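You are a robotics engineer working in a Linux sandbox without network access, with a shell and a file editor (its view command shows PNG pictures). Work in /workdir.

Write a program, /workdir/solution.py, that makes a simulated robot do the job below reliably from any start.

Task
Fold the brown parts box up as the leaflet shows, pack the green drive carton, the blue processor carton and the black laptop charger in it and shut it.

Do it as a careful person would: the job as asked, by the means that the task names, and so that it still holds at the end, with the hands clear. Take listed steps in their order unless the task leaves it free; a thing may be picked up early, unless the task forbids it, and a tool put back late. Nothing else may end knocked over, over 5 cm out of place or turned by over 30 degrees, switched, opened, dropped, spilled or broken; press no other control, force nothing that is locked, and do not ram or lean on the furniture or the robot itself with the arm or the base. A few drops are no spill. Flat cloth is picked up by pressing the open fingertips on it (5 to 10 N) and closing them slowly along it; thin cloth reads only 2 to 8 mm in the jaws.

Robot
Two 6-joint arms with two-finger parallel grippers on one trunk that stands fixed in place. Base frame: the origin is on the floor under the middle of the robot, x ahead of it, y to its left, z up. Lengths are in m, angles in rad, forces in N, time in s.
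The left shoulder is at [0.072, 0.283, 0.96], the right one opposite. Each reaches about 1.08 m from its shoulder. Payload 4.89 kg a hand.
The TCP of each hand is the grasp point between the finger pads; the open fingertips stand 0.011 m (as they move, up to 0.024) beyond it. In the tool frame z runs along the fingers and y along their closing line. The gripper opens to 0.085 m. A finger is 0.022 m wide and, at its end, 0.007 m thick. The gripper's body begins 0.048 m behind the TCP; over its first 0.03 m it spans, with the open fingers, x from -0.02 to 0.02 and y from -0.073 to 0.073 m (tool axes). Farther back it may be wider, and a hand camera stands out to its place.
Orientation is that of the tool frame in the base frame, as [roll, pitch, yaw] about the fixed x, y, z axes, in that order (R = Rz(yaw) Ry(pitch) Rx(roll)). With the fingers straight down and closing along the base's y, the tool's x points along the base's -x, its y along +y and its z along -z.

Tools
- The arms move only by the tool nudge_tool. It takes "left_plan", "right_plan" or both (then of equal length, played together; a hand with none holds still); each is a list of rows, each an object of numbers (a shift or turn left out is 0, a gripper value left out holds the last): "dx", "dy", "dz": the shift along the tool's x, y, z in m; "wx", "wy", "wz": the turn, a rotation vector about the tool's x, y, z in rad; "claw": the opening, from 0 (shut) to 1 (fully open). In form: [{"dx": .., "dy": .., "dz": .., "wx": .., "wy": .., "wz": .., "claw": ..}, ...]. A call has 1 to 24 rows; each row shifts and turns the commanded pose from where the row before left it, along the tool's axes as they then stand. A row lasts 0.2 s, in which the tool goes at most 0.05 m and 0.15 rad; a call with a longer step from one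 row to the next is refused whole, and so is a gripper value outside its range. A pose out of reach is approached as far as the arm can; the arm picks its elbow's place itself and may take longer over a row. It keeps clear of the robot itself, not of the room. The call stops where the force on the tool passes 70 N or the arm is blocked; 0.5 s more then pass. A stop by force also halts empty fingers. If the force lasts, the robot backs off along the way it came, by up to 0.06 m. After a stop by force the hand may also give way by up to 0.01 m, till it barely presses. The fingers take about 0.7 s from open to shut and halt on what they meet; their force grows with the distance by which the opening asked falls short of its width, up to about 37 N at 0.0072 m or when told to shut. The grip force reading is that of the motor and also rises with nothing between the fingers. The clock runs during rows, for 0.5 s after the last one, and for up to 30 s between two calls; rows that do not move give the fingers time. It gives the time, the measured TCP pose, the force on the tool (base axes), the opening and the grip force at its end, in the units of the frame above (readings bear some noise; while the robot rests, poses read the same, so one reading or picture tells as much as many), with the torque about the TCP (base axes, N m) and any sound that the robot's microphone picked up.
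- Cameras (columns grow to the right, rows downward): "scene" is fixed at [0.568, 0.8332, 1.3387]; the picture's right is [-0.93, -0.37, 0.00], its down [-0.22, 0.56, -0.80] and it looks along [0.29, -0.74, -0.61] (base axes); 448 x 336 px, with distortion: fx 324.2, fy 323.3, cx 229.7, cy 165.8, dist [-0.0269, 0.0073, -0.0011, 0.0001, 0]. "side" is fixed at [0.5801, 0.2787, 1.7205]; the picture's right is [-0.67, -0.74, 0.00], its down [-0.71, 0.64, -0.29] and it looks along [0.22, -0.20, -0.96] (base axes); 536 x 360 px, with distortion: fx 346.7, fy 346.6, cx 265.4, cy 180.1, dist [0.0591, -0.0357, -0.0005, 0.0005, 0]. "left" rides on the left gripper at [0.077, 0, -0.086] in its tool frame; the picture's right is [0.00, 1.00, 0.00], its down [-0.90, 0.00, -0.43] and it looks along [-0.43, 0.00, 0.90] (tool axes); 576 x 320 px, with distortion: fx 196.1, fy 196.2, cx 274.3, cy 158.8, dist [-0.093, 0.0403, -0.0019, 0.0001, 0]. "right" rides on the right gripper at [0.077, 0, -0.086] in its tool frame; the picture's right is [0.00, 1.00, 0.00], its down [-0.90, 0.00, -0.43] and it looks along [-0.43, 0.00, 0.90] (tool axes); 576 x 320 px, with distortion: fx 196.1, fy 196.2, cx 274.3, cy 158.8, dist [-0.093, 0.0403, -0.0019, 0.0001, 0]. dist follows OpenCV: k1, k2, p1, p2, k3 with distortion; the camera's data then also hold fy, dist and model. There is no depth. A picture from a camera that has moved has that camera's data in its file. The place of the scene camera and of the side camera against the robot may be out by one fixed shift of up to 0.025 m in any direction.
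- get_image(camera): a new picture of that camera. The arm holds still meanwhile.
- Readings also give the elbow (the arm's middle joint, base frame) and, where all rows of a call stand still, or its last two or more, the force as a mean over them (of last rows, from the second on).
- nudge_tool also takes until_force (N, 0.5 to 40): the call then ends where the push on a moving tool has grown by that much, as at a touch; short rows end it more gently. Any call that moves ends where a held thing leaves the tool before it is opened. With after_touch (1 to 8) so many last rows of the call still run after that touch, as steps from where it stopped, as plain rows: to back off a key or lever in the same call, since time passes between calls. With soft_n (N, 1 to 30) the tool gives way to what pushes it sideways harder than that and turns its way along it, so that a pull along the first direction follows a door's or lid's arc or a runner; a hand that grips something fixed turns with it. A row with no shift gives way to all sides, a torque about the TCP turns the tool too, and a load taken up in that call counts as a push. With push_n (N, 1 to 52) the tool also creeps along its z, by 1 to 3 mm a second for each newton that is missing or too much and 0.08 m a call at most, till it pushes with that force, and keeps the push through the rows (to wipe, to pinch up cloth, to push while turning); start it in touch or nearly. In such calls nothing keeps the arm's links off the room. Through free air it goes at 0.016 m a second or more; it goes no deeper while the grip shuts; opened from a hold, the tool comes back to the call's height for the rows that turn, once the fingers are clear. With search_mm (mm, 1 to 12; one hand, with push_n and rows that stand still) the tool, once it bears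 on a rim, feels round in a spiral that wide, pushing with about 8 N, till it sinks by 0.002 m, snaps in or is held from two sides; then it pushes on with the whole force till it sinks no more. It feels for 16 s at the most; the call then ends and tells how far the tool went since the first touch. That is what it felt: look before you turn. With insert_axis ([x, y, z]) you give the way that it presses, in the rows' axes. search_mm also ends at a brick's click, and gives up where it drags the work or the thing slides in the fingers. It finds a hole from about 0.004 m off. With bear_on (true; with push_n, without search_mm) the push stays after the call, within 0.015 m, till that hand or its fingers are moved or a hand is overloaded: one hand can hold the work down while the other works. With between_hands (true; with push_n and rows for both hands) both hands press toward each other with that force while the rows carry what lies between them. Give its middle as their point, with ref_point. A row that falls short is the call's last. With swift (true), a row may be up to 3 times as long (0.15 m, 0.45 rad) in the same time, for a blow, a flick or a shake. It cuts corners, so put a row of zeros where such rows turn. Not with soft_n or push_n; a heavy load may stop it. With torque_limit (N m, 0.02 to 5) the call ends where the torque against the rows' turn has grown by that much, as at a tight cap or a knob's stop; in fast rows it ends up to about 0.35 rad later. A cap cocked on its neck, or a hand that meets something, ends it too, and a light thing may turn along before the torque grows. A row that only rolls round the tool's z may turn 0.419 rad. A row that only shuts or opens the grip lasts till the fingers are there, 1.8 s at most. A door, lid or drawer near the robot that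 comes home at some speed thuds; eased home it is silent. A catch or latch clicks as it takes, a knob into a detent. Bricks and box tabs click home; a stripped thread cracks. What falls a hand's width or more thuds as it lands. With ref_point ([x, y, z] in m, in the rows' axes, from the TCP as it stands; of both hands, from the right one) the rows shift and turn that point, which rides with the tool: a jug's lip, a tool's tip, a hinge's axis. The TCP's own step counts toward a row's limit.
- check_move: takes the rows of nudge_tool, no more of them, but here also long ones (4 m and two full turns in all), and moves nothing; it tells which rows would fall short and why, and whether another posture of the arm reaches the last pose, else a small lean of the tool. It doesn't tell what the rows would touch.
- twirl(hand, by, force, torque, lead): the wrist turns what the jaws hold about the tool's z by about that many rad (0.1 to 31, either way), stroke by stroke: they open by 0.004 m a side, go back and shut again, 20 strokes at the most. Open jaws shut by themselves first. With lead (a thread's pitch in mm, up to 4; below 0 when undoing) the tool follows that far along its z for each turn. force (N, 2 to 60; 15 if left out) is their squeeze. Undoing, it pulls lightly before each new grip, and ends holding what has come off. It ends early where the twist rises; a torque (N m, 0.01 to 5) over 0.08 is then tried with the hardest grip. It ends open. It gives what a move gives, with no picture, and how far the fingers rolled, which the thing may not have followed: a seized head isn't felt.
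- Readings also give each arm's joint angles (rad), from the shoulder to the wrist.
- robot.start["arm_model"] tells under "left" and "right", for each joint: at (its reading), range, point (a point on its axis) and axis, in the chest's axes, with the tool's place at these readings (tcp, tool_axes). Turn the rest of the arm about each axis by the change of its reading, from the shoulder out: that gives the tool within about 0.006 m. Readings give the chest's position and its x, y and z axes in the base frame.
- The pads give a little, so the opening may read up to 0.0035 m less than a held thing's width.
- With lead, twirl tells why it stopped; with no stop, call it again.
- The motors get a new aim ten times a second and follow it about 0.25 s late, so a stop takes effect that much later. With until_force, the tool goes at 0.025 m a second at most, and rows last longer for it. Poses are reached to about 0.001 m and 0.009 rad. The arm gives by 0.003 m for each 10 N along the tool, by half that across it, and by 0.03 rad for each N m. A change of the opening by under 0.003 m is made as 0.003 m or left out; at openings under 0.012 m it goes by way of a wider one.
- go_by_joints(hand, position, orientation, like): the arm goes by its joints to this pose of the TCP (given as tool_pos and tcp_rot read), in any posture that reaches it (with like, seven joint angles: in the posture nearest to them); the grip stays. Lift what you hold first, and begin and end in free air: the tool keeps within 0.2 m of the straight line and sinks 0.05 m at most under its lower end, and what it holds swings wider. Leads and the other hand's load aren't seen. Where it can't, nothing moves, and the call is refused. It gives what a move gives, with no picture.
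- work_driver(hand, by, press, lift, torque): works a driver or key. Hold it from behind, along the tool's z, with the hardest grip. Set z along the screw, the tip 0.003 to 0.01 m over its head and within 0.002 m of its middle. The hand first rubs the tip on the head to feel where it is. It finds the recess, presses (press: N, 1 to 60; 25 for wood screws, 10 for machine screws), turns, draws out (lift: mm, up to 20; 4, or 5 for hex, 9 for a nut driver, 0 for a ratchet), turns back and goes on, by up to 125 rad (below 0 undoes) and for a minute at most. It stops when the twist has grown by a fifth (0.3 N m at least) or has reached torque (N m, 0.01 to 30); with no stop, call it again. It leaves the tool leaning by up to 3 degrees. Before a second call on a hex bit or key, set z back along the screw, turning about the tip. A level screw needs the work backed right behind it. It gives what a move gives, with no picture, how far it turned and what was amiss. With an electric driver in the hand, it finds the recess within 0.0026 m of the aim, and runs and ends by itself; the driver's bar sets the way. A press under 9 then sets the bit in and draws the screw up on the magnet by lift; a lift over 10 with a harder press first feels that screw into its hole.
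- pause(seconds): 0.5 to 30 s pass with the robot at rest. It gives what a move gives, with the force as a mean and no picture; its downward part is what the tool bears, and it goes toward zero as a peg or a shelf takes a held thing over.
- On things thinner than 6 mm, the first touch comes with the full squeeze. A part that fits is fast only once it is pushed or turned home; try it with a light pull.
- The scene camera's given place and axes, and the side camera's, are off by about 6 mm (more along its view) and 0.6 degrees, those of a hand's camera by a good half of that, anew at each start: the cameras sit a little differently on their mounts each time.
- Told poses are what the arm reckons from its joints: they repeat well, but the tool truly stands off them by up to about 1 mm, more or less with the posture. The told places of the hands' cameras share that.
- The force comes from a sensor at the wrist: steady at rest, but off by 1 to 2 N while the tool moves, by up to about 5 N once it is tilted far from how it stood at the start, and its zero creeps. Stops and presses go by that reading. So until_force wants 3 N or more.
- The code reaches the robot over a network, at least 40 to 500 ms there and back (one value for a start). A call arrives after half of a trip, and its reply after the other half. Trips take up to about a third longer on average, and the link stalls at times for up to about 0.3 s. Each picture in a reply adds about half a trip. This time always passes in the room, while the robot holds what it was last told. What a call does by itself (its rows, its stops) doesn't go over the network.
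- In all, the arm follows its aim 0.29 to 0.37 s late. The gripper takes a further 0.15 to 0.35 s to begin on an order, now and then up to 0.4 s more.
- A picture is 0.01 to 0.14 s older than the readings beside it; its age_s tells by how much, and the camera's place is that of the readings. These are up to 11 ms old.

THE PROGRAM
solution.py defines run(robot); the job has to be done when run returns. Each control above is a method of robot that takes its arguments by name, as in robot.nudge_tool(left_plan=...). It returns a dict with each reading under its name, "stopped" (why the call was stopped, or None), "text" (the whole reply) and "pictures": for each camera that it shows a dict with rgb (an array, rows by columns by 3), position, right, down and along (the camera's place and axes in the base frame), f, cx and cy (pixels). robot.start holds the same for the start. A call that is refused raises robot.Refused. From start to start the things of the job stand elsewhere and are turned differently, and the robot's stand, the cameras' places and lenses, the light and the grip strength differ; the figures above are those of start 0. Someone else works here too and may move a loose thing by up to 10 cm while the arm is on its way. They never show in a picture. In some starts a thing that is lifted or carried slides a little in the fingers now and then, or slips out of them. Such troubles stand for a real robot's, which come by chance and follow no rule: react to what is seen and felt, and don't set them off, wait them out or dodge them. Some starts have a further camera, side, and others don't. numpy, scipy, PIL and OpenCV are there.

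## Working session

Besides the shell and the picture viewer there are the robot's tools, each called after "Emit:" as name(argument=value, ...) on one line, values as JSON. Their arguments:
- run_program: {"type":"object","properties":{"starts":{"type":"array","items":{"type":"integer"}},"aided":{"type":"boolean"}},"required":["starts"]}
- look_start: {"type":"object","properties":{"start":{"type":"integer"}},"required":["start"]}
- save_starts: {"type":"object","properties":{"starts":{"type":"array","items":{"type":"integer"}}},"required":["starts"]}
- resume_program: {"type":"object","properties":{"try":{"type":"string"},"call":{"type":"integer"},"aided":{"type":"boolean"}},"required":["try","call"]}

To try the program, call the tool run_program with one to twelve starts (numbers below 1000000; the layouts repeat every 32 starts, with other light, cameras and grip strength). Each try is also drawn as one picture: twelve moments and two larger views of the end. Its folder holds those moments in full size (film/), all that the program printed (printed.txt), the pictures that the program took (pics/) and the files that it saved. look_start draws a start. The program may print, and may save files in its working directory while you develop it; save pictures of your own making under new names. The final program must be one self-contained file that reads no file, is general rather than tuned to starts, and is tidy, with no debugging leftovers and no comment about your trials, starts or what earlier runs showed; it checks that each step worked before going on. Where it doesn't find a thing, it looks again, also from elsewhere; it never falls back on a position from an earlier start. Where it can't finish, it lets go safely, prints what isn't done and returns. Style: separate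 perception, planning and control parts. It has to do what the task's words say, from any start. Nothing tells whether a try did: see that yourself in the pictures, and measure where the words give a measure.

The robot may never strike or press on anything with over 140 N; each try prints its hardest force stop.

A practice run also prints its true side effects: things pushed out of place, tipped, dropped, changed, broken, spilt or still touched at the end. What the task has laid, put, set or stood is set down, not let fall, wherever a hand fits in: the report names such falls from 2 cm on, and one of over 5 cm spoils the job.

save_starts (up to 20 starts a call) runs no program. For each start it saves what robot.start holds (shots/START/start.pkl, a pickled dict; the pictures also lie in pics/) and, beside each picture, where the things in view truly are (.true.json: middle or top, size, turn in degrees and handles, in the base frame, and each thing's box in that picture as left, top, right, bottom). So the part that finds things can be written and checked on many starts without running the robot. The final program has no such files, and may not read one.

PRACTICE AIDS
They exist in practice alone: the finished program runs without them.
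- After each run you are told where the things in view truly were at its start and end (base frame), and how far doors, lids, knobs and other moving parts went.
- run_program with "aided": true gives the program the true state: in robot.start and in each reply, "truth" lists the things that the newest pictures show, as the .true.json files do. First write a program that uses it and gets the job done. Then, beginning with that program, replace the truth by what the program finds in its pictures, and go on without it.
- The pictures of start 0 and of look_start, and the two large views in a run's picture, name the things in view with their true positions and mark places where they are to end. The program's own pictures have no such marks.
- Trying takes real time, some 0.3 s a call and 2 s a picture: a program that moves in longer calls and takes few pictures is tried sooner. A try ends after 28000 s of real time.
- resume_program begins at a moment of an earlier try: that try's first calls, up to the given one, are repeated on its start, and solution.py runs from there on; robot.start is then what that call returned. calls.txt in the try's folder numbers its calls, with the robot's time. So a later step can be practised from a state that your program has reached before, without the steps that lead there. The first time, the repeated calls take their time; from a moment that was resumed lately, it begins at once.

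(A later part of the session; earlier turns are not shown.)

```bash
cd /workdir && wc -l dev/src/* && cat dev/src/1_shapes.py
```

```text
  207 dev/src/1_shapes.py
  465 dev/src/2_perception.py
  489 dev/src/3_planning.py
  177 dev/src/4_control.py
  625 dev/src/5_job.py
 1963 total
"""Fold the parts box, pack the two cartons and the charger in it and shut it.

The file has five parts: shapes, perception, planning, control and the job.
Lengths are in mm, angles in degrees and forces in N, except at the robot's interface.

The box's frame lies on the bench under the middle of its floor, with y toward the lid.
The bench's frame lies at its near right corner, with x away from the robot.
"""
import itertools
import re
from collections import namedtuple
from contextlib import suppress
from functools import partial

import cv2
import numpy as np
from scipy.optimize import differential_evolution, least_squares
from scipy.spatial.transform import Rotation

# ======================================================================================
# Shapes
# ======================================================================================

X, Y, UP = np.eye(3)


class Setback(Exception):
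    """A step did not work out."""


def about(axis, angle):
    return Rotation.from_rotvec(np.radians(angle) * np.asarray(axis, float)).as_matrix()


def wrap(angle, period=360.0):
    return (angle + period / 2) % period - period / 2


def spoke(out, angle):
    """The level direction `out`, raised by `angle`."""
    return np.cos(np.radians(angle)) * out + np.sin(np.radians(angle)) * UP


def rectangle(x0, x1, y0, y1):
    return [(x0, y0), (x1, y0), (x1, y1), (x0, y1)]


def along_outline(corners, spacing):
    """Evenly spread points (z = 0) on a polygon's edges, and the edges' directions there."""
    corners = np.c_[np.array(corners, float), np.zeros(len(corners))]
    points, directions = [], []
    for start, end in zip(corners, np.roll(corners, -1, axis=0)):
        length = np.linalg.norm(end - start)
        count = int(np.ceil(length / spacing))
        points.append(start + np.outer((np.arange(count) + 0.5) / count, end - start))
        directions.append(np.tile((end - start) / length, (count, 1)))
    return np.vstack(points), np.vstack(directions)


def tip_reach(gap):
    """How far the fingertips stand beyond the TCP: they swing back as they open."""
    return np.sqrt(57.5 ** 2 - (gap / 2 - 5.6) ** 2) - 33.5


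def finger_sections(gap, side):
    """The corners of sections through a finger at its tip, its joint and its knuckle, in the tool's frame."""
    half, end = gap / 2, tip_reach(gap)
    return np.array([[(x, side * y, z) for x in (-flank, flank) for y in span] for flank, span, z in (
        (11, (half, half + 7), end), (14, (half, half + 24), end - 40), (19, (half, half + 24), end - 48),
        (20, (5, 74), -66))])


class Axes:
    """An origin and a turn, given in the robot's base frame."""

    def world(self, points):
        return np.asarray(points, float) @ self.turn.T + self.origin

    def local(self, points):
        return (np.asarray(points, float) - self.origin) @ self.turn


class Pose(Axes, namedtuple('Pose', 'origin turn')):
    """Axes that may lie any way."""


class Frame(Axes, namedtuple('Frame', 'x y z yaw')):
    """Level axes."""

    @property
    def origin(self):
        return np.array(self[:3])

    @property
    def turn(self):
        return about(UP, self.yaw)

    def child(self, x, y, yaw=0.0, z=0.0):
        """The frame that lies at this place in this frame."""
        return Frame(*self.world([x, y, z]), self.yaw + yaw)

    def place_of(self, other):
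        """x, y and yaw of another frame in this one."""
        return np.append(self.local(other.origin)[:2], wrap(other.yaw - self.yaw))


# The blank. Hinges lie in the middle of the card's thickness.
CARD = 3.0
HALF_WIDTH, HALF_DEPTH, WALL = 91.5, 76.5, 51.0
EAR_HINGE, WALL_TOP, LID, LID_HALF_WIDTH, TUCK = 73.1, 7.0, 143.0, 87.0, 42.0
LID_HINGE = HALF_DEPTH + WALL
FLAP_HINGE = LID_HINGE + LID
NEAR, FAR = -1, 1

Panel = namedtuple('Panel', 'parent hinge out corners')


def make_panels():
    def across(parent, hinge, end, half_width, end_half_width):
        corners = [(-half_width, hinge), (half_width, hinge), (end_half_width, end), (-end_half_width, end)]
        return Panel(parent, hinge * Y, np.sign(hinge) * Y, corners)

    roll = LID_HINGE + WALL_TOP
    panels = {
        'floor': Panel(None, HALF_DEPTH * Y, -Y, rectangle(-HALF_WIDTH, HALF_WIDTH, -HALF_DEPTH, HALF_DEPTH)),
        'front': across('floor', -HALF_DEPTH, -LID_HINGE, HALF_WIDTH, HALF_WIDTH),
        'top': across('front', -LID_HINGE, -roll, 88.5, 88.5),
        'inner': across('top', -roll, -184.0, 88.5, 86.0),
        'back': across('floor', HALF_DEPTH, LID_HINGE, HALF_WIDTH, HALF_WIDTH),
        'lid': across('back', LID_HINGE, FLAP_HINGE, LID_HALF_WIDTH, LID_HALF_WIDTH),
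        'flap': across('lid', FLAP_HINGE, FLAP_HINGE + TUCK, 82.0, 71.0),
    }
    wing = [(87, 133), (100, 140), (115, 157), (129, 181), (129, 248), (87, 264)]
    for name, side in (('near', NEAR), ('far', FAR)):
        def mirrored(corners):
            return [(side * x, y) for x, y in corners]

        wall = rectangle(HALF_WIDTH, HALF_WIDTH + WALL, -EAR_HINGE, EAR_HINGE)
        panels[name + ' side'] = Panel('floor', side * HALF_WIDTH * X, side * X, mirrored(wall))
        panels[name + ' wing'] = Panel('lid', side * LID_HALF_WIDTH * X, side * X, mirrored(wing))
        panels[name + ' tab'] = Panel('inner', -184.0 * Y, -Y, mirrored(rectangle(33, 67, -187, -184)))
        for place, end, tip in (('front', -1, 133.0), ('back', 1, 131.0)):
            ear = [(94.5, EAR_HINGE), (141, EAR_HINGE), (141, tip - 20), (131, tip), (94.5, tip)]
            panels[f'{name} {place} ear'] = Panel(name + ' side', end * EAR_HINGE * Y, end * Y,
                                                  mirrored([(x, end * y) for x, y in ear]))
    return panels


PANELS = make_panels()
BLANK_MIDDLE = 63.0


def folded(name, bends, points):
    """Where points of a panel of the flat blank are once the hinges are bent by `bends`.

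    A bend of the floor tips the whole box over the floor's back edge.
    """
    while name:
        panel = PANELS[name]
        if bends.get(name):
            pivot = panel.hinge + CARD / 2 * UP
            points = (points - pivot) @ about(np.cross(panel.out, UP), bends[name]).T + pivot
        name = panel.parent
    return points


def slab(corners, height):
    """The corners of a polygon that is drawn up to a height."""
    return np.array([(x, y, z) for z in (0.0, height) for x, y in corners], float)


TRAY_WALLS = [slab(rectangle(*span), WALL + CARD) for span in (
    (-93, -89, -78, 75), (89, 93, -78, 75), (-93, 93, -78, -68), (-93, -32, 71, 75), (32, 93, 71, 75))]


class Thing(namedtuple('Thing', 'name colour length width height rounding grip squeeze grip_height berth')):
    """A thing to pack. It is gripped over its `grip` side, which then lies along the box's x."""

    @property
    def corners(self):
        return rectangle(-self.length / 2, self.length / 2, -self.width / 2, self.width / 2)

    @property
    def size(self):
        return np.array([self.length, self.width, self.height])

    @property
    def block(self):
        """The corners, from the middle."""
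        return slab(self.corners, self.height) - self.height / 2 * UP

    @property
    def period(self):
        """The least turn that leaves its shape as it was."""
        return 90.0 if self.length == self.width else 180.0

    @property
    def grip_yaw(self):
        """The hand's yaw in the thing's frame."""
        return 0.0 if self.grip == self.width else 90.0


THINGS = (
    Thing('green drive carton', 'green', 100.0, 40.0, 18.0, 0.0, 40.0, 2.5, 6.0, (-42.0, 2.0)),
    Thing('blue processor carton', 'blue', 55.0, 55.0, 20.0, 0.0, 55.0, 2.5, 7.0, (28.0, 33.0)),
    Thing('black laptop charger', 'black', 72.0, 44.0, 26.0, 2.2, 72.0, 6.0, 11.0, (28.0, -28.0)),
)
```

```bash
cd /workdir && cat dev/src/2*.py
```

```text
# ======================================================================================
# Perception
# ======================================================================================

BENCH_HEIGHT = 740.0        # first guess; the height is then felt with the fingertips
CELL = 4.0                  # of the plan view
CARD_BLUE_TO_RED = 0.66     # of card, against the bench's white
MOUNT_SPREAD = np.array([3.0] * 3 + [np.radians(0.4)] * 3)
SPRINGY = ('floor', 'near side', 'far side', 'front', 'back', 'lid', 'near wing', 'far wing')

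# Edge points of the box that were found in a view: the panel and flat place of each,
# where it was seen, the edge's normal in the picture and how much it counts.
Marks = namedtuple('Marks', 'view panel flat seen normal weight')
BoxFit = namedtuple('BoxFit', 'frame bends marks')


def sample(image, pixels):
    pixels = np.asarray(pixels, np.float32)
    flat = pixels.reshape(-1, pixels.shape[-2], 2)
    values = cv2.remap(image, flat, None, cv2.INTER_LINEAR, borderMode=cv2.BORDER_CONSTANT)
    return values.reshape(pixels.shape[:-1] + image.shape[2:])


def draw_hulls(shape, point_sets, scale=1.0):
    """A mask of the convex hulls of sets of pixels."""
    mask = np.zeros((int(shape[0] * scale), int(shape[1] * scale)), np.uint8)
    for pixels in point_sets:
        pixels = np.clip((pixels + 0.5) * scale - 0.5, -8000, 8000)
        cv2.fillConvexPoly(mask, cv2.convexHull(np.int32(np.round(pixels * 16))), 1, shift=4)
    return mask


def disc(radius):
    return cv2.getStructuringElement(cv2.MORPH_ELLIPSE, (2 * radius + 1, 2 * radius + 1))


class View:
    """A hand camera's picture. `mount` is how far that camera sits off its told place."""

    def __init__(self, picture, mount, tcp, turn, gap):
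        self.picture, self.mount = picture, mount
        self.place = 1000 * np.array(picture['position'])
        self.axes = np.array([picture['right'], picture['down'], picture['along']], float)
        rgb = np.asarray(picture['rgb'], np.float32) + 4
        self.shape = rgb.shape[:2]
        self.free = 1 - np.float32(cv2.dilate(self.hand_mask(tcp, turn, gap), disc(4)))
        self.free[:2] = self.free[-2:] = self.free[:, :2] = self.free[:, -2:] = 0
        self.rgb = rgb / self.bench_white(rgb)
        self.uncard = self.rgb[..., 2] - CARD_BLUE_TO_RED * self.rgb[..., 0]
        red, green, blue = np.moveaxis(np.log(cv2.GaussianBlur(self.rgb, (0, 0), 0.7)), -1, 0)
        bright, warm, leafy = (red + green + blue) / 3, red - blue, green - (red + blue) / 2
        self.colours = {
            'bench': (bright > -0.36) & (warm > -0.13) & (warm < 0.2) & (abs(leafy) < 0.07),
            'card': (warm > 0.27) & (bright > -1.3) & (leafy < 0.16),
            'green': (green - red > 0.17) & (green - blue > 0.07) & (bright > -2.4),
            'blue': (warm < -0.22) & (blue - green > 0.03) & (bright > -2.4),
            'glare': (warm < -0.08) & (bright > -1.2),
        }
        self.bright = bright
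        self.card_signs = np.where(self.colours['card'], 1, np.float32(bright < -1.05) - 1) * self.free

    def hand_mask(self, tcp, turn, gap):
        parts = [np.array(list(itertools.product((-38, 38), (-26, 26), (-90, -58))))]
        for sections in (finger_sections(gap, -1), finger_sections(gap, 1)):
            parts += [np.vstack(sections[:2]), np.vstack(sections[1:])]
        return draw_hulls(self.shape, [self.project(tcp + part @ turn.T) for part in parts])

    def bench_white(self, rgb):
        """The colour of the bench top: that of the brightest wide patch at the bench's height."""
        x, y = np.meshgrid(np.arange(540.0, 980.0, 6), np.arange(-360.0, 700.0, 6))
        pixels = self.project(np.dstack([x, y, np.full_like(x, BENCH_HEIGHT)]))
        colours = sample(cv2.blur(rgb, (5, 5)), pixels)[sample(self.free, pixels) > 0.99]
        if len(colours) < 100:
            colours = rgb.reshape(-1, 3)
        return np.median(colours[colours[:, 2] >= np.percentile(colours[:, 2], 88)], axis=0)

    def project(self, points, mount=None):
        mount = self.mount if mount is None else mount
        local = (points - self.place) @ self.axes.T - mount[:3]
        local = local @ Rotation.from_rotvec(mount[3:]).as_matrix()
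        depth = np.maximum(local[..., 2], 1.0)
        x, y = np.clip(local[..., 0] / depth, -3, 3), np.clip(local[..., 1] / depth, -3, 3)
        lens = self.picture
        k1, k2, p1, p2, k3 = lens.get('dist', (0.0,) * 5)
        r2 = x * x + y * y
        radial = 1 + r2 * (k1 + r2 * (k2 + r2 * k3))
        u = x * radial + 2 * p1 * x * y + p2 * (r2 + 2 * x * x)
        v = y * radial + 2 * p2 * x * y + p1 * (r2 + 2 * y * y)
        return np.stack([lens['f'] * u + lens['cx'], lens.get('fy', lens['f']) * v + lens['cy']], -1)

    def shows(self, colour, points):
        """For each point: 1 where it has this colour, -1 where it has not, 0 where it isn't in view."""
        pixels = self.project(points)
        return (2 * sample(np.float32(self.colours[colour]), pixels) - 1) * (sample(self.free, pixels) > 0.99)

    def normals(self, points, directions):
        """The pixels of points on edges, and the edges' normals in the picture."""
        pixels = self.project(points)
        along = self.project(points + directions) - pixels
        along /= np.maximum(np.linalg.norm(along, axis=1, keepdims=True), 1e-9)
        return pixels, along[:, ::-1] * [1, -1]

    def find_steps(self, signal, pixels, normals, reach):
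        """Searches along each normal for where `signal` steps up.

        Gives the pixel, the step's height (0 where there is none) and the level below it.
        """
        spans = np.arange(-reach - 3, reach + 3.1, 0.5)
        lines = pixels[:, None] + spans[:, None] * normals[:, None]
        aside = normals[:, None, ::-1] * [1, -1]
        profile = np.mean([sample(signal, lines + k * aside) for k in (-1.5, 0, 1.5)], axis=0)
        windows = np.lib.stride_tricks.sliding_window_view(profile, 13, axis=1)
        free = np.lib.stride_tricks.sliding_window_view(sample(self.free, lines), 13, axis=1).min(2) > 0.99
        slope = (windows[..., 7:10].mean(2) - windows[..., 3:6].mean(2)) * free
        rows, best = np.arange(len(pixels)), np.argmax(slope * (1 - 0.4 * abs(spans[6:-6]) / reach), axis=1)
        window = windows[rows, best]
        low, high = window[:, :3].mean(1), window[:, -3:].mean(1)
        height = np.where(free[rows, best], np.maximum(high - low, 0), 0)
        share = np.clip((window[:, 2:-2] - low[:, None]) / np.maximum(height, 1e-3)[:, None], 0, 1)
        offset = spans[6:-6][best] + 0.5 * (4.5 - share.sum(1))
        return pixels + offset[:, None] * normals, height, low


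def plan_grid(frame, x_span, y_span, z=0.0):
    x, y = np.meshgrid(np.arange(*x_span, CELL), np.arange(*y_span, CELL), indexing='ij')
    return frame.world(np.dstack([x, y, np.full_like(x, z)]))


def match_shape(evidence, polygons, yaws):
    """The best match of a flat shape in a plan view: share of the full score, row, column, yaw."""
    half = int(max(np.linalg.norm(corners, axis=1).max() for corners in polygons) / CELL) + 5
    padded = np.pad(np.float32(evidence), half)
    best = (-np.inf, 0, 0, 0.0)
    for yaw in yaws:
        turned = [(np.array(corners) @ about(UP, yaw)[:2, :2].T)[:, ::-1] / CELL + half for corners in polygons]
        shape = draw_hulls((2 * half + 1,) * 2, turned)
        kernel = 2 * np.float32(shape) - cv2.dilate(shape, disc(3))
        score = cv2.matchTemplate(padded, kernel, cv2.TM_CCORR) / abs(kernel).sum()
        row, column = np.unravel_index(np.argmax(score), score.shape)
        best = max(best, (score[row, column], row, column, yaw))
    return best


def find_bench(views, height):
    """The frame of the bench's near right corner."""
    def first_rise(grid, axis):
        blue = np.concatenate([np.where(view.shows('card', grid) < -0.9, sample(view.rgb[..., 2], view.project(grid)), 0)
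                               for view in views], axis=1 - axis)
        lines = [line[line > 0] for line in np.moveaxis(blue, axis, 0)]
        profile = [np.percentile(line, 70) if len(line) > 12 else np.nan for line in lines]
        windows = np.lib.stride_tricks.sliding_window_view(profile, 8)
        rise = np.nan_to_num((windows[:, 5:].mean(1) - windows[:, :3].mean(1)) * (windows[:, 5:].mean(1) > 0.7))
        if rise.max() < 0.12:
            raise Setback("the bench's edges aren't in view")
        return np.take(grid, np.argmax(rise) + 4, axis)[0, axis] - CELL / 2

    level = Frame(0.0, 0.0, height, 0.0)
    near = first_rise(plan_grid(level, (440, 760), (-150, 600)), 0)
    right = first_rise(plan_grid(level, (near + 8, near + 160), (-480, 20)), 1)
    return fit_bench(views, Frame(near, right, height, 0.0))


def fit_bench(views, bench):
    near = np.outer(np.arange(20.0, 800.0, 8), Y)
    right = np.outer(np.arange(20.0, 320.0, 8), X)
    edge = np.vstack([near, right])
    inward = np.vstack([np.tile(X, (len(near), 1)), np.tile(Y, (len(right), 1))])
    for reach in (8, 3):
        found = []
        for view in views:
            points = bench.world(edge)
            pixels, normals = view.normals(points, np.cross(inward, UP) @ bench.turn.T)
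            normals *= np.sign(np.sum((view.project(bench.world(edge + inward)) - pixels) * normals, 1))[:, None]
            seen, height, low = view.find_steps(view.rgb[..., 2], pixels, normals, reach)
            from_above = (bench.local(view.place) - edge) * inward @ np.ones(3) > 0
            keep = (height > 0.12) & (low + height > 0.65)
            found.append((view, edge[keep], seen[keep], normals[keep], np.where(from_above, 1.0, 0.3)[keep]))

        def misfit(step):
            return np.concatenate([weight * np.sum((view.project(bench.child(*step).world(points)) - seen) * normals, 1)
                                   for view, points, seen, normals, weight in found] + [step / 100])

        bench = bench.child(*least_squares(misfit, np.zeros(3), loss='cauchy', f_scale=0.5).x)
    return bench


def find_blank(views, bench):
    """The flat blank, wherever it lies on the bench."""
    grid = plan_grid(bench, (-120, 520), (-40, 900), CARD)
    evidence = np.clip(sum(view.shows('card', grid) for view in views), -1, 1) * (bench.local(grid)[..., 0] > 0)
    polygons = [np.array(panel.corners) - [0, BLANK_MIDDLE] for panel in PANELS.values()]
    score, row, column, yaw = match_shape(evidence, polygons, np.arange(0.0, 360.0, 3))
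    if score < 0.45:
        raise Setback("the flat box isn't in view")
    middle = Frame(*grid[row, column, :2], bench.z, bench.yaw + yaw)
    return fit_box(views, middle.child(0, -BLANK_MIDDLE), {})


def box_hulls(view, frame, bends, names=PANELS):
    return [view.project(frame.world(folded(name, bends, slab(PANELS[name].corners, CARD)))) for name in names]


def mark_outline(view, frame, bends, reach):
    """Finds the box's outline in a view, near where it is expected."""
    names, flats, points, directions, hulls = [], [], [], [], []
    for name, panel in PANELS.items():
        edge, along = along_outline(panel.corners, 5.0)
        flat, along = np.vstack([edge, edge + CARD * UP]), np.vstack([along, along])
        placed = frame.world(folded(name, bends, flat))
        names += [name] * len(flat)
        flats.append(flat)
        points.append(placed)
        directions.append(frame.world(folded(name, bends, flat + along)) - placed)
        hulls.append(view.project(placed))
    hulls = [np.vstack(pair) for pair in zip(hulls, box_hulls(view, frame, bends))]
    pixels, normals = view.normals(np.vstack(points), np.vstack(directions))
    mask = np.float32(draw_hulls(view.shape, hulls, 4))

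    def covered(offset):
        return sample(mask, (pixels + offset * normals + 0.5) * 4 - 0.5) > 0.5

    normals *= np.where(covered(0.5), -1, 1)[:, None]
    outer = covered(-0.5) & covered(-2.5) & ~covered(0.5) & ~covered(2) & ~covered(4)
    outer &= sample(view.free, pixels) > 0.99
    if not outer.any():
        return Marks(view, np.array([], str), np.zeros((0, 3)), np.zeros((0, 2)), np.zeros((0, 2)), np.zeros(0))
    seen, height, low = view.find_steps(view.uncard, pixels[outer], normals[outer], reach)
    weight = np.where((height > 0.06) & (low < 0.09), np.minimum(height / 0.25, 1), 0)
    return Marks(view, np.array(names)[outer], np.vstack(flats)[outer], seen, normals[outer], weight)


def mark_errors(marks, frame, bends, mount=None):
    """By how many pixels the box, so placed and bent, misses each mark."""
    points = marks.flat.copy()
    for name in set(marks.panel):
        points[marks.panel == name] = folded(name, bends, marks.flat[marks.panel == name])
    return np.sum((marks.view.project(frame.world(points), mount) - marks.seen) * marks.normal, 1)


def fit_box(views, frame, bends, loose=()):
    """Fits the box's place, and the bends of the `loose` hinges, to its outline in the views."""
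    for reach in (10, 6, 3, 2):
        marks = [mark_outline(view, frame, bends, reach) for view in views]

        def state(step):
            return frame.child(*step[:3]), {**bends, **{name: bends[name] + by for name, by in zip(loose, step[3:])}}

        def misfit(step):
            return np.concatenate([each.weight * mark_errors(each, *state(step)) for each in marks] + [step / 30])

        frame, bends = state(least_squares(misfit, np.zeros(3 + len(loose)), loss='cauchy', f_scale=reach / 4,
                                           max_nfev=15).x)
    return BoxFit(frame, bends, marks)


def support(fit):
    """The share of the box's outline that is seen where the fit has it."""
    hits = np.concatenate([(each.weight > 0) & (abs(mark_errors(each, fit.frame, fit.bends)) < 1.3) for each in fit.marks])
    return hits.sum() / max(len(hits), 60)


def card_cover(views, frame, bends):
    """By how many pixels the box's shape covers more card than anything else."""
    return sum(np.sum(view.card_signs[draw_hulls(view.shape, box_hulls(view, frame, bends)) > 0]) for view in views)


def climb(score, frame, steps):
    """Shifts and turns a frame, in ever smaller steps, as long as that raises its score."""
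    for step in steps:
        for _ in range(8):
            moves = [np.zeros(3)] + [sign * axis for axis in np.diag(step) for sign in (-1, 1)]
            best = int(np.argmax([score(frame.child(*move)) for move in moves]))
            if best == 0:
                break
            frame = frame.child(*moves[best])
    return frame


def find_box(views, frame, bends):
    """The partly folded box, at or near this frame. Once its back wall is bent, it may lie tipped onto its lid."""
    shapes = [{**bends, 'floor': tilt} for tilt in {0, bends.get('back', 0)}]

    def best_fit(start):
        fits = [fit_box(views, start(shape), shape, [name for name in SPRINGY if shape.get(name)]) for shape in shapes]
        return max(fits, key=support)

    fit = best_fit(lambda shape: frame)
    if support(fit) < 0.6:
        steps = np.outer([30, 12, 5], [1, 1, 0.35])
        fit = max(fit, best_fit(lambda shape: climb(partial(card_cover, views, bends=shape), frame, steps)), key=support)
    if support(fit) < 0.45:
        raise Setback("the box doesn't look as it should")
    return fit


def looks_bent(views, frame, bends, name):
    """Whether no much smaller bend of this hinge explains the views better."""
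    scores = [card_cover(views, frame, {**bends, name: angle}) for angle in np.arange(bends[name] + 15, -8, -15)]
    return max(scores[:3]) > max(scores) - 60


def calibrate(groups, mounts):
    """Corrects the cameras' `mounts` from groups of views, each of the flat blank at rest in one place."""
    sides = list(mounts)
    frames = [frame for frame, _ in groups]
    for reach in (6, 3, 2):
        marks = [[mark_outline(view, frame, {}, reach) for view in views] for frame, (_, views) in zip(frames, groups)]

        def state(values):
            trial = {id(mounts[side]): values[6 * i:6 * i + 6] * MOUNT_SPREAD for i, side in enumerate(sides)}
            steps = values[6 * len(sides):].reshape(-1, 3)
            return trial, [frame.child(*step) for frame, step in zip(frames, steps)]

        def misfit(values):
            trial, placed = state(values)
            return np.concatenate([each.weight * mark_errors(each, frame, {}, trial[id(each.view.mount)])
                                   for frame, group in zip(placed, marks) for each in group]
                                  + [values[:6 * len(sides)] / 2])

        start = np.concatenate([mounts[side] / MOUNT_SPREAD for side in sides] + [np.zeros(3 * len(frames))])
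        trial, frames = state(least_squares(misfit, start, loss='soft_l1', f_scale=0.4, max_nfev=25).x)
        for mount in mounts.values():
            mount[:] = trial[id(mount)]
    return frames


def colour_evidence(view, colour, lettering):
    """For each pixel, from -1 to 1, whether it shows a carton of this colour. Print and glare on it count as well."""
    colours = view.colours
    mask = cv2.morphologyEx(np.uint8(colours[colour]), cv2.MORPH_CLOSE, disc(lettering))
    patches = cv2.findContours(mask, cv2.RETR_EXTERNAL, cv2.CHAIN_APPROX_SIMPLE)[0]
    mask = draw_hulls(view.shape, [np.float32(patch[:, 0]) for patch in patches])
    rest = np.where(colours['bench'] | colours['card'], -1, -0.4)
    return [np.where(mask, 1, np.where(colours['glare'] & (colour == 'green'), 0.5, rest))]


def dark_evidence(view, lettering):
    """The same for a black thing, once for each of several shades that its surroundings may lie in."""
    bright = cv2.morphologyEx(view.bright, cv2.MORPH_OPEN, disc(lettering))
    coloured = cv2.morphologyEx(np.uint8(view.colours['green'] | view.colours['blue']), cv2.MORPH_OPEN, disc(2))
    coloured = cv2.morphologyEx(coloured, cv2.MORPH_CLOSE, disc(lettering))
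    return [np.where(coloured, -1, np.clip((level - bright) / 0.15, -1, 1)) for level in np.arange(-0.75, -2.1, -0.25)]


def thing_evidence(view, thing):
    lettering = int(np.clip(8 * view.picture['f'] / (view.place[2] - BENCH_HEIGHT), 4, 12))
    options = dark_evidence(view, lettering) if thing.colour == 'black' else colour_evidence(view, thing.colour, lettering)
    return [np.float32(evidence * view.free) for evidence in options]


def find_thing(views, thing, area, x_span, y_span, print_up=True):
    """The frame of a thing that lies flat in this part of `area`, or None."""
    grid = plan_grid(area, x_span, y_span, thing.height * 0.75)
    yaws = np.arange(0.0, thing.period, 10)
    found = []
    for view in views:
        pixels, options = view.project(grid), thing_evidence(view, thing)
        (score, row, column, yaw), index = max((match_shape(sample(evidence, pixels), [thing.corners], yaws), index)
                                               for index, evidence in enumerate(options))
        start = Frame(*grid[row, column, :2], area.z, area.yaw + yaw)
        for evidence in options[max(index - 1, 0):index + 2] if score > 0.25 else []:
            quality, frame = fit_thing(view, thing, evidence, start)
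            doubtful = thing.colour == 'black' and print_up and not shows_print(view, thing, frame)
            found.append((quality * (0.72 if doubtful else 1), frame))
    quality, frame = max(found, default=(0.0, None))
    return frame if quality > 0.6 else None


class Cutout:
    """The evidence round a block in one view, three times as fine as the picture."""

    def __init__(self, view, thing, evidence, room):
        self.view, self.block = view, thing.block - thing.rounding * np.sign(thing.block)
        pixels = view.project(room)
        self.corner = np.floor(pixels.min(0)) - 16
        self.shape = np.int32(np.minimum(np.ptp(pixels, axis=0), 300) + 32)[::-1]
        grid = np.dstack(np.meshgrid(*[(np.arange(3 * count) - 1) / 3 for count in self.shape[::-1]])) + self.corner
        self.evidence, self.free = sample(evidence, grid), sample(view.free, grid)

    def cover(self, middle):
        return draw_hulls(self.shape, [self.view.project(middle.world(self.block)) - self.corner], 3)

    def score(self, middle):
        """The evidence within the block's outline."""
        cover = self.cover(middle)
        return cv2.mean(self.evidence, cover)[0] * cv2.countNonZero(cover)

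    def quality(self, middle):
        """1 where the evidence fills the block's outline and ends at it."""
        inside = self.cover(middle)
        rim = cv2.dilate(inside, disc(12)) - inside
        filled = self.score(middle) / max(np.sum(self.free * inside), 0.7 * inside.sum(), 1)
        return filled - np.sum(np.maximum(self.evidence, 0) * rim) / max(rim.sum(), 1)


def fit_thing(view, thing, evidence, frame):
    """Moves a level block until its outline covers the most evidence. Gives the fit's quality and the frame."""
    middle = frame.child(0, 0, z=thing.height / 2)
    cutout = Cutout(view, thing, evidence, middle.world(thing.block))
    middle = climb(cutout.score, middle, np.outer([4, 2, 1, 0.5], [1, 1, 1]))
    return cutout.quality(middle), middle.child(0, 0, z=-thing.height / 2)


def find_fallen(views, thing, area, box):
    """The pose of the middle of a thing that may lie any way near the origin of `area`, or None."""
    grid = np.stack([plan_grid(area, (-140, 140), (-140, 140), z) for z in (12, 26, 40, 54)], axis=2)
    pixels = [view.project(grid) for view in views]
    levels = list(zip(*[thing_evidence(view, thing) for view in views]))
    votes = [np.mean([sample(*pair) for pair in zip(level, pixels)], axis=0) for level in levels]
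    peaks = np.array([cv2.blur(vote, (7, 7)) - cv2.blur(np.maximum(vote, 0), (25, 25)) for vote in votes])
    level, *cell = np.unravel_index(np.argmax(peaks), peaks.shape)
    spot = grid[tuple(cell)]
    cutouts = []
    for view, evidence in zip(views, levels[level]):
        sides = box.local([view.place, spot])
        walls = [view.project(box.world(wall)) for wall in TRAY_WALLS for axis in [np.argmin(np.ptp(wall, axis=0))]
                 if np.prod(sides[:, axis] - wall[:, axis].mean()) < 0]
        evidence = np.where(draw_hulls(view.shape, walls), np.maximum(evidence, 0), evidence)
        cutouts.append(Cutout(view, thing, evidence, spot + slab(rectangle(-55, 55, -55, 55), 0)))

    def pose(values):
        turn = Rotation.from_euler('xyz', values[3:], degrees=True).as_matrix()
        return Pose(np.append(spot[:2] + values[:2], area.z + values[2] + abs(turn[2]) @ thing.size / 2), turn)

    best = pose(differential_evolution(lambda values: -sum(cutout.score(pose(values)) for cutout in cutouts),
                                       [(-35, 35), (-35, 35), (0, 56), (-110, 110), (-100, 100), (-110, 110)],
                                       popsize=12, maxiter=70, tol=0.002, seed=0, polish=False).x)
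    return best if np.mean([cutout.quality(best) for cutout in cutouts]) > 0.3 else None


def shows_print(view, thing, frame):
    """Whether a light line of print runs along the top, which tells a black thing from a shadow."""
    top = sample(view.bright, view.project(plan_grid(frame, (-16, 17), (-14, 15), thing.height)))
    return np.mean(top[:, 1:-1].max(1) - np.median(top, axis=1) > 0.3) > 0.6


class Clearance:
    """How far places on the bench are from whatever stands there, other than the blank."""

    X_SPAN, Y_SPAN = (-320, 520), (-120, 1000)

    def __init__(self, views, bench, blank, things):
        grid = plan_grid(bench, self.X_SPAN, self.Y_SPAN)
        places = bench.local(grid)
        free = np.any([view.shows('bench', grid) > 0.5 for view in views], axis=0) & (places[..., 1] > 0)
        free |= places[..., 0] < 2 * CELL
        free |= cv2.dilate(self.footprint(bench, blank, [panel.corners for panel in PANELS.values()]), disc(2)) > 0
        taken = cv2.morphologyEx(np.uint8(~free), cv2.MORPH_OPEN, disc(2))
        for thing, frame in things.items():
            taken |= self.footprint(bench, frame, [thing.corners])
        self.distance = CELL * (cv2.distanceTransform(1 - taken, cv2.DIST_L2, 5)
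                                - cv2.distanceTransform(taken, cv2.DIST_L2, 5))

    def pixels(self, places):
        return (places[..., 1::-1] - [self.Y_SPAN[0], self.X_SPAN[0]]) / CELL

    def footprint(self, bench, frame, polygons):
        shape = (np.ptp(self.X_SPAN) / CELL, np.ptp(self.Y_SPAN) / CELL)
        return draw_hulls(shape, [self.pixels(bench.local(frame.world(slab(corners, 0)))) for corners in polygons])

    def at(self, places):
        """The clearance at places in the bench's frame; below 0 inside an obstacle."""
        return sample(self.distance, self.pixels(places))
```

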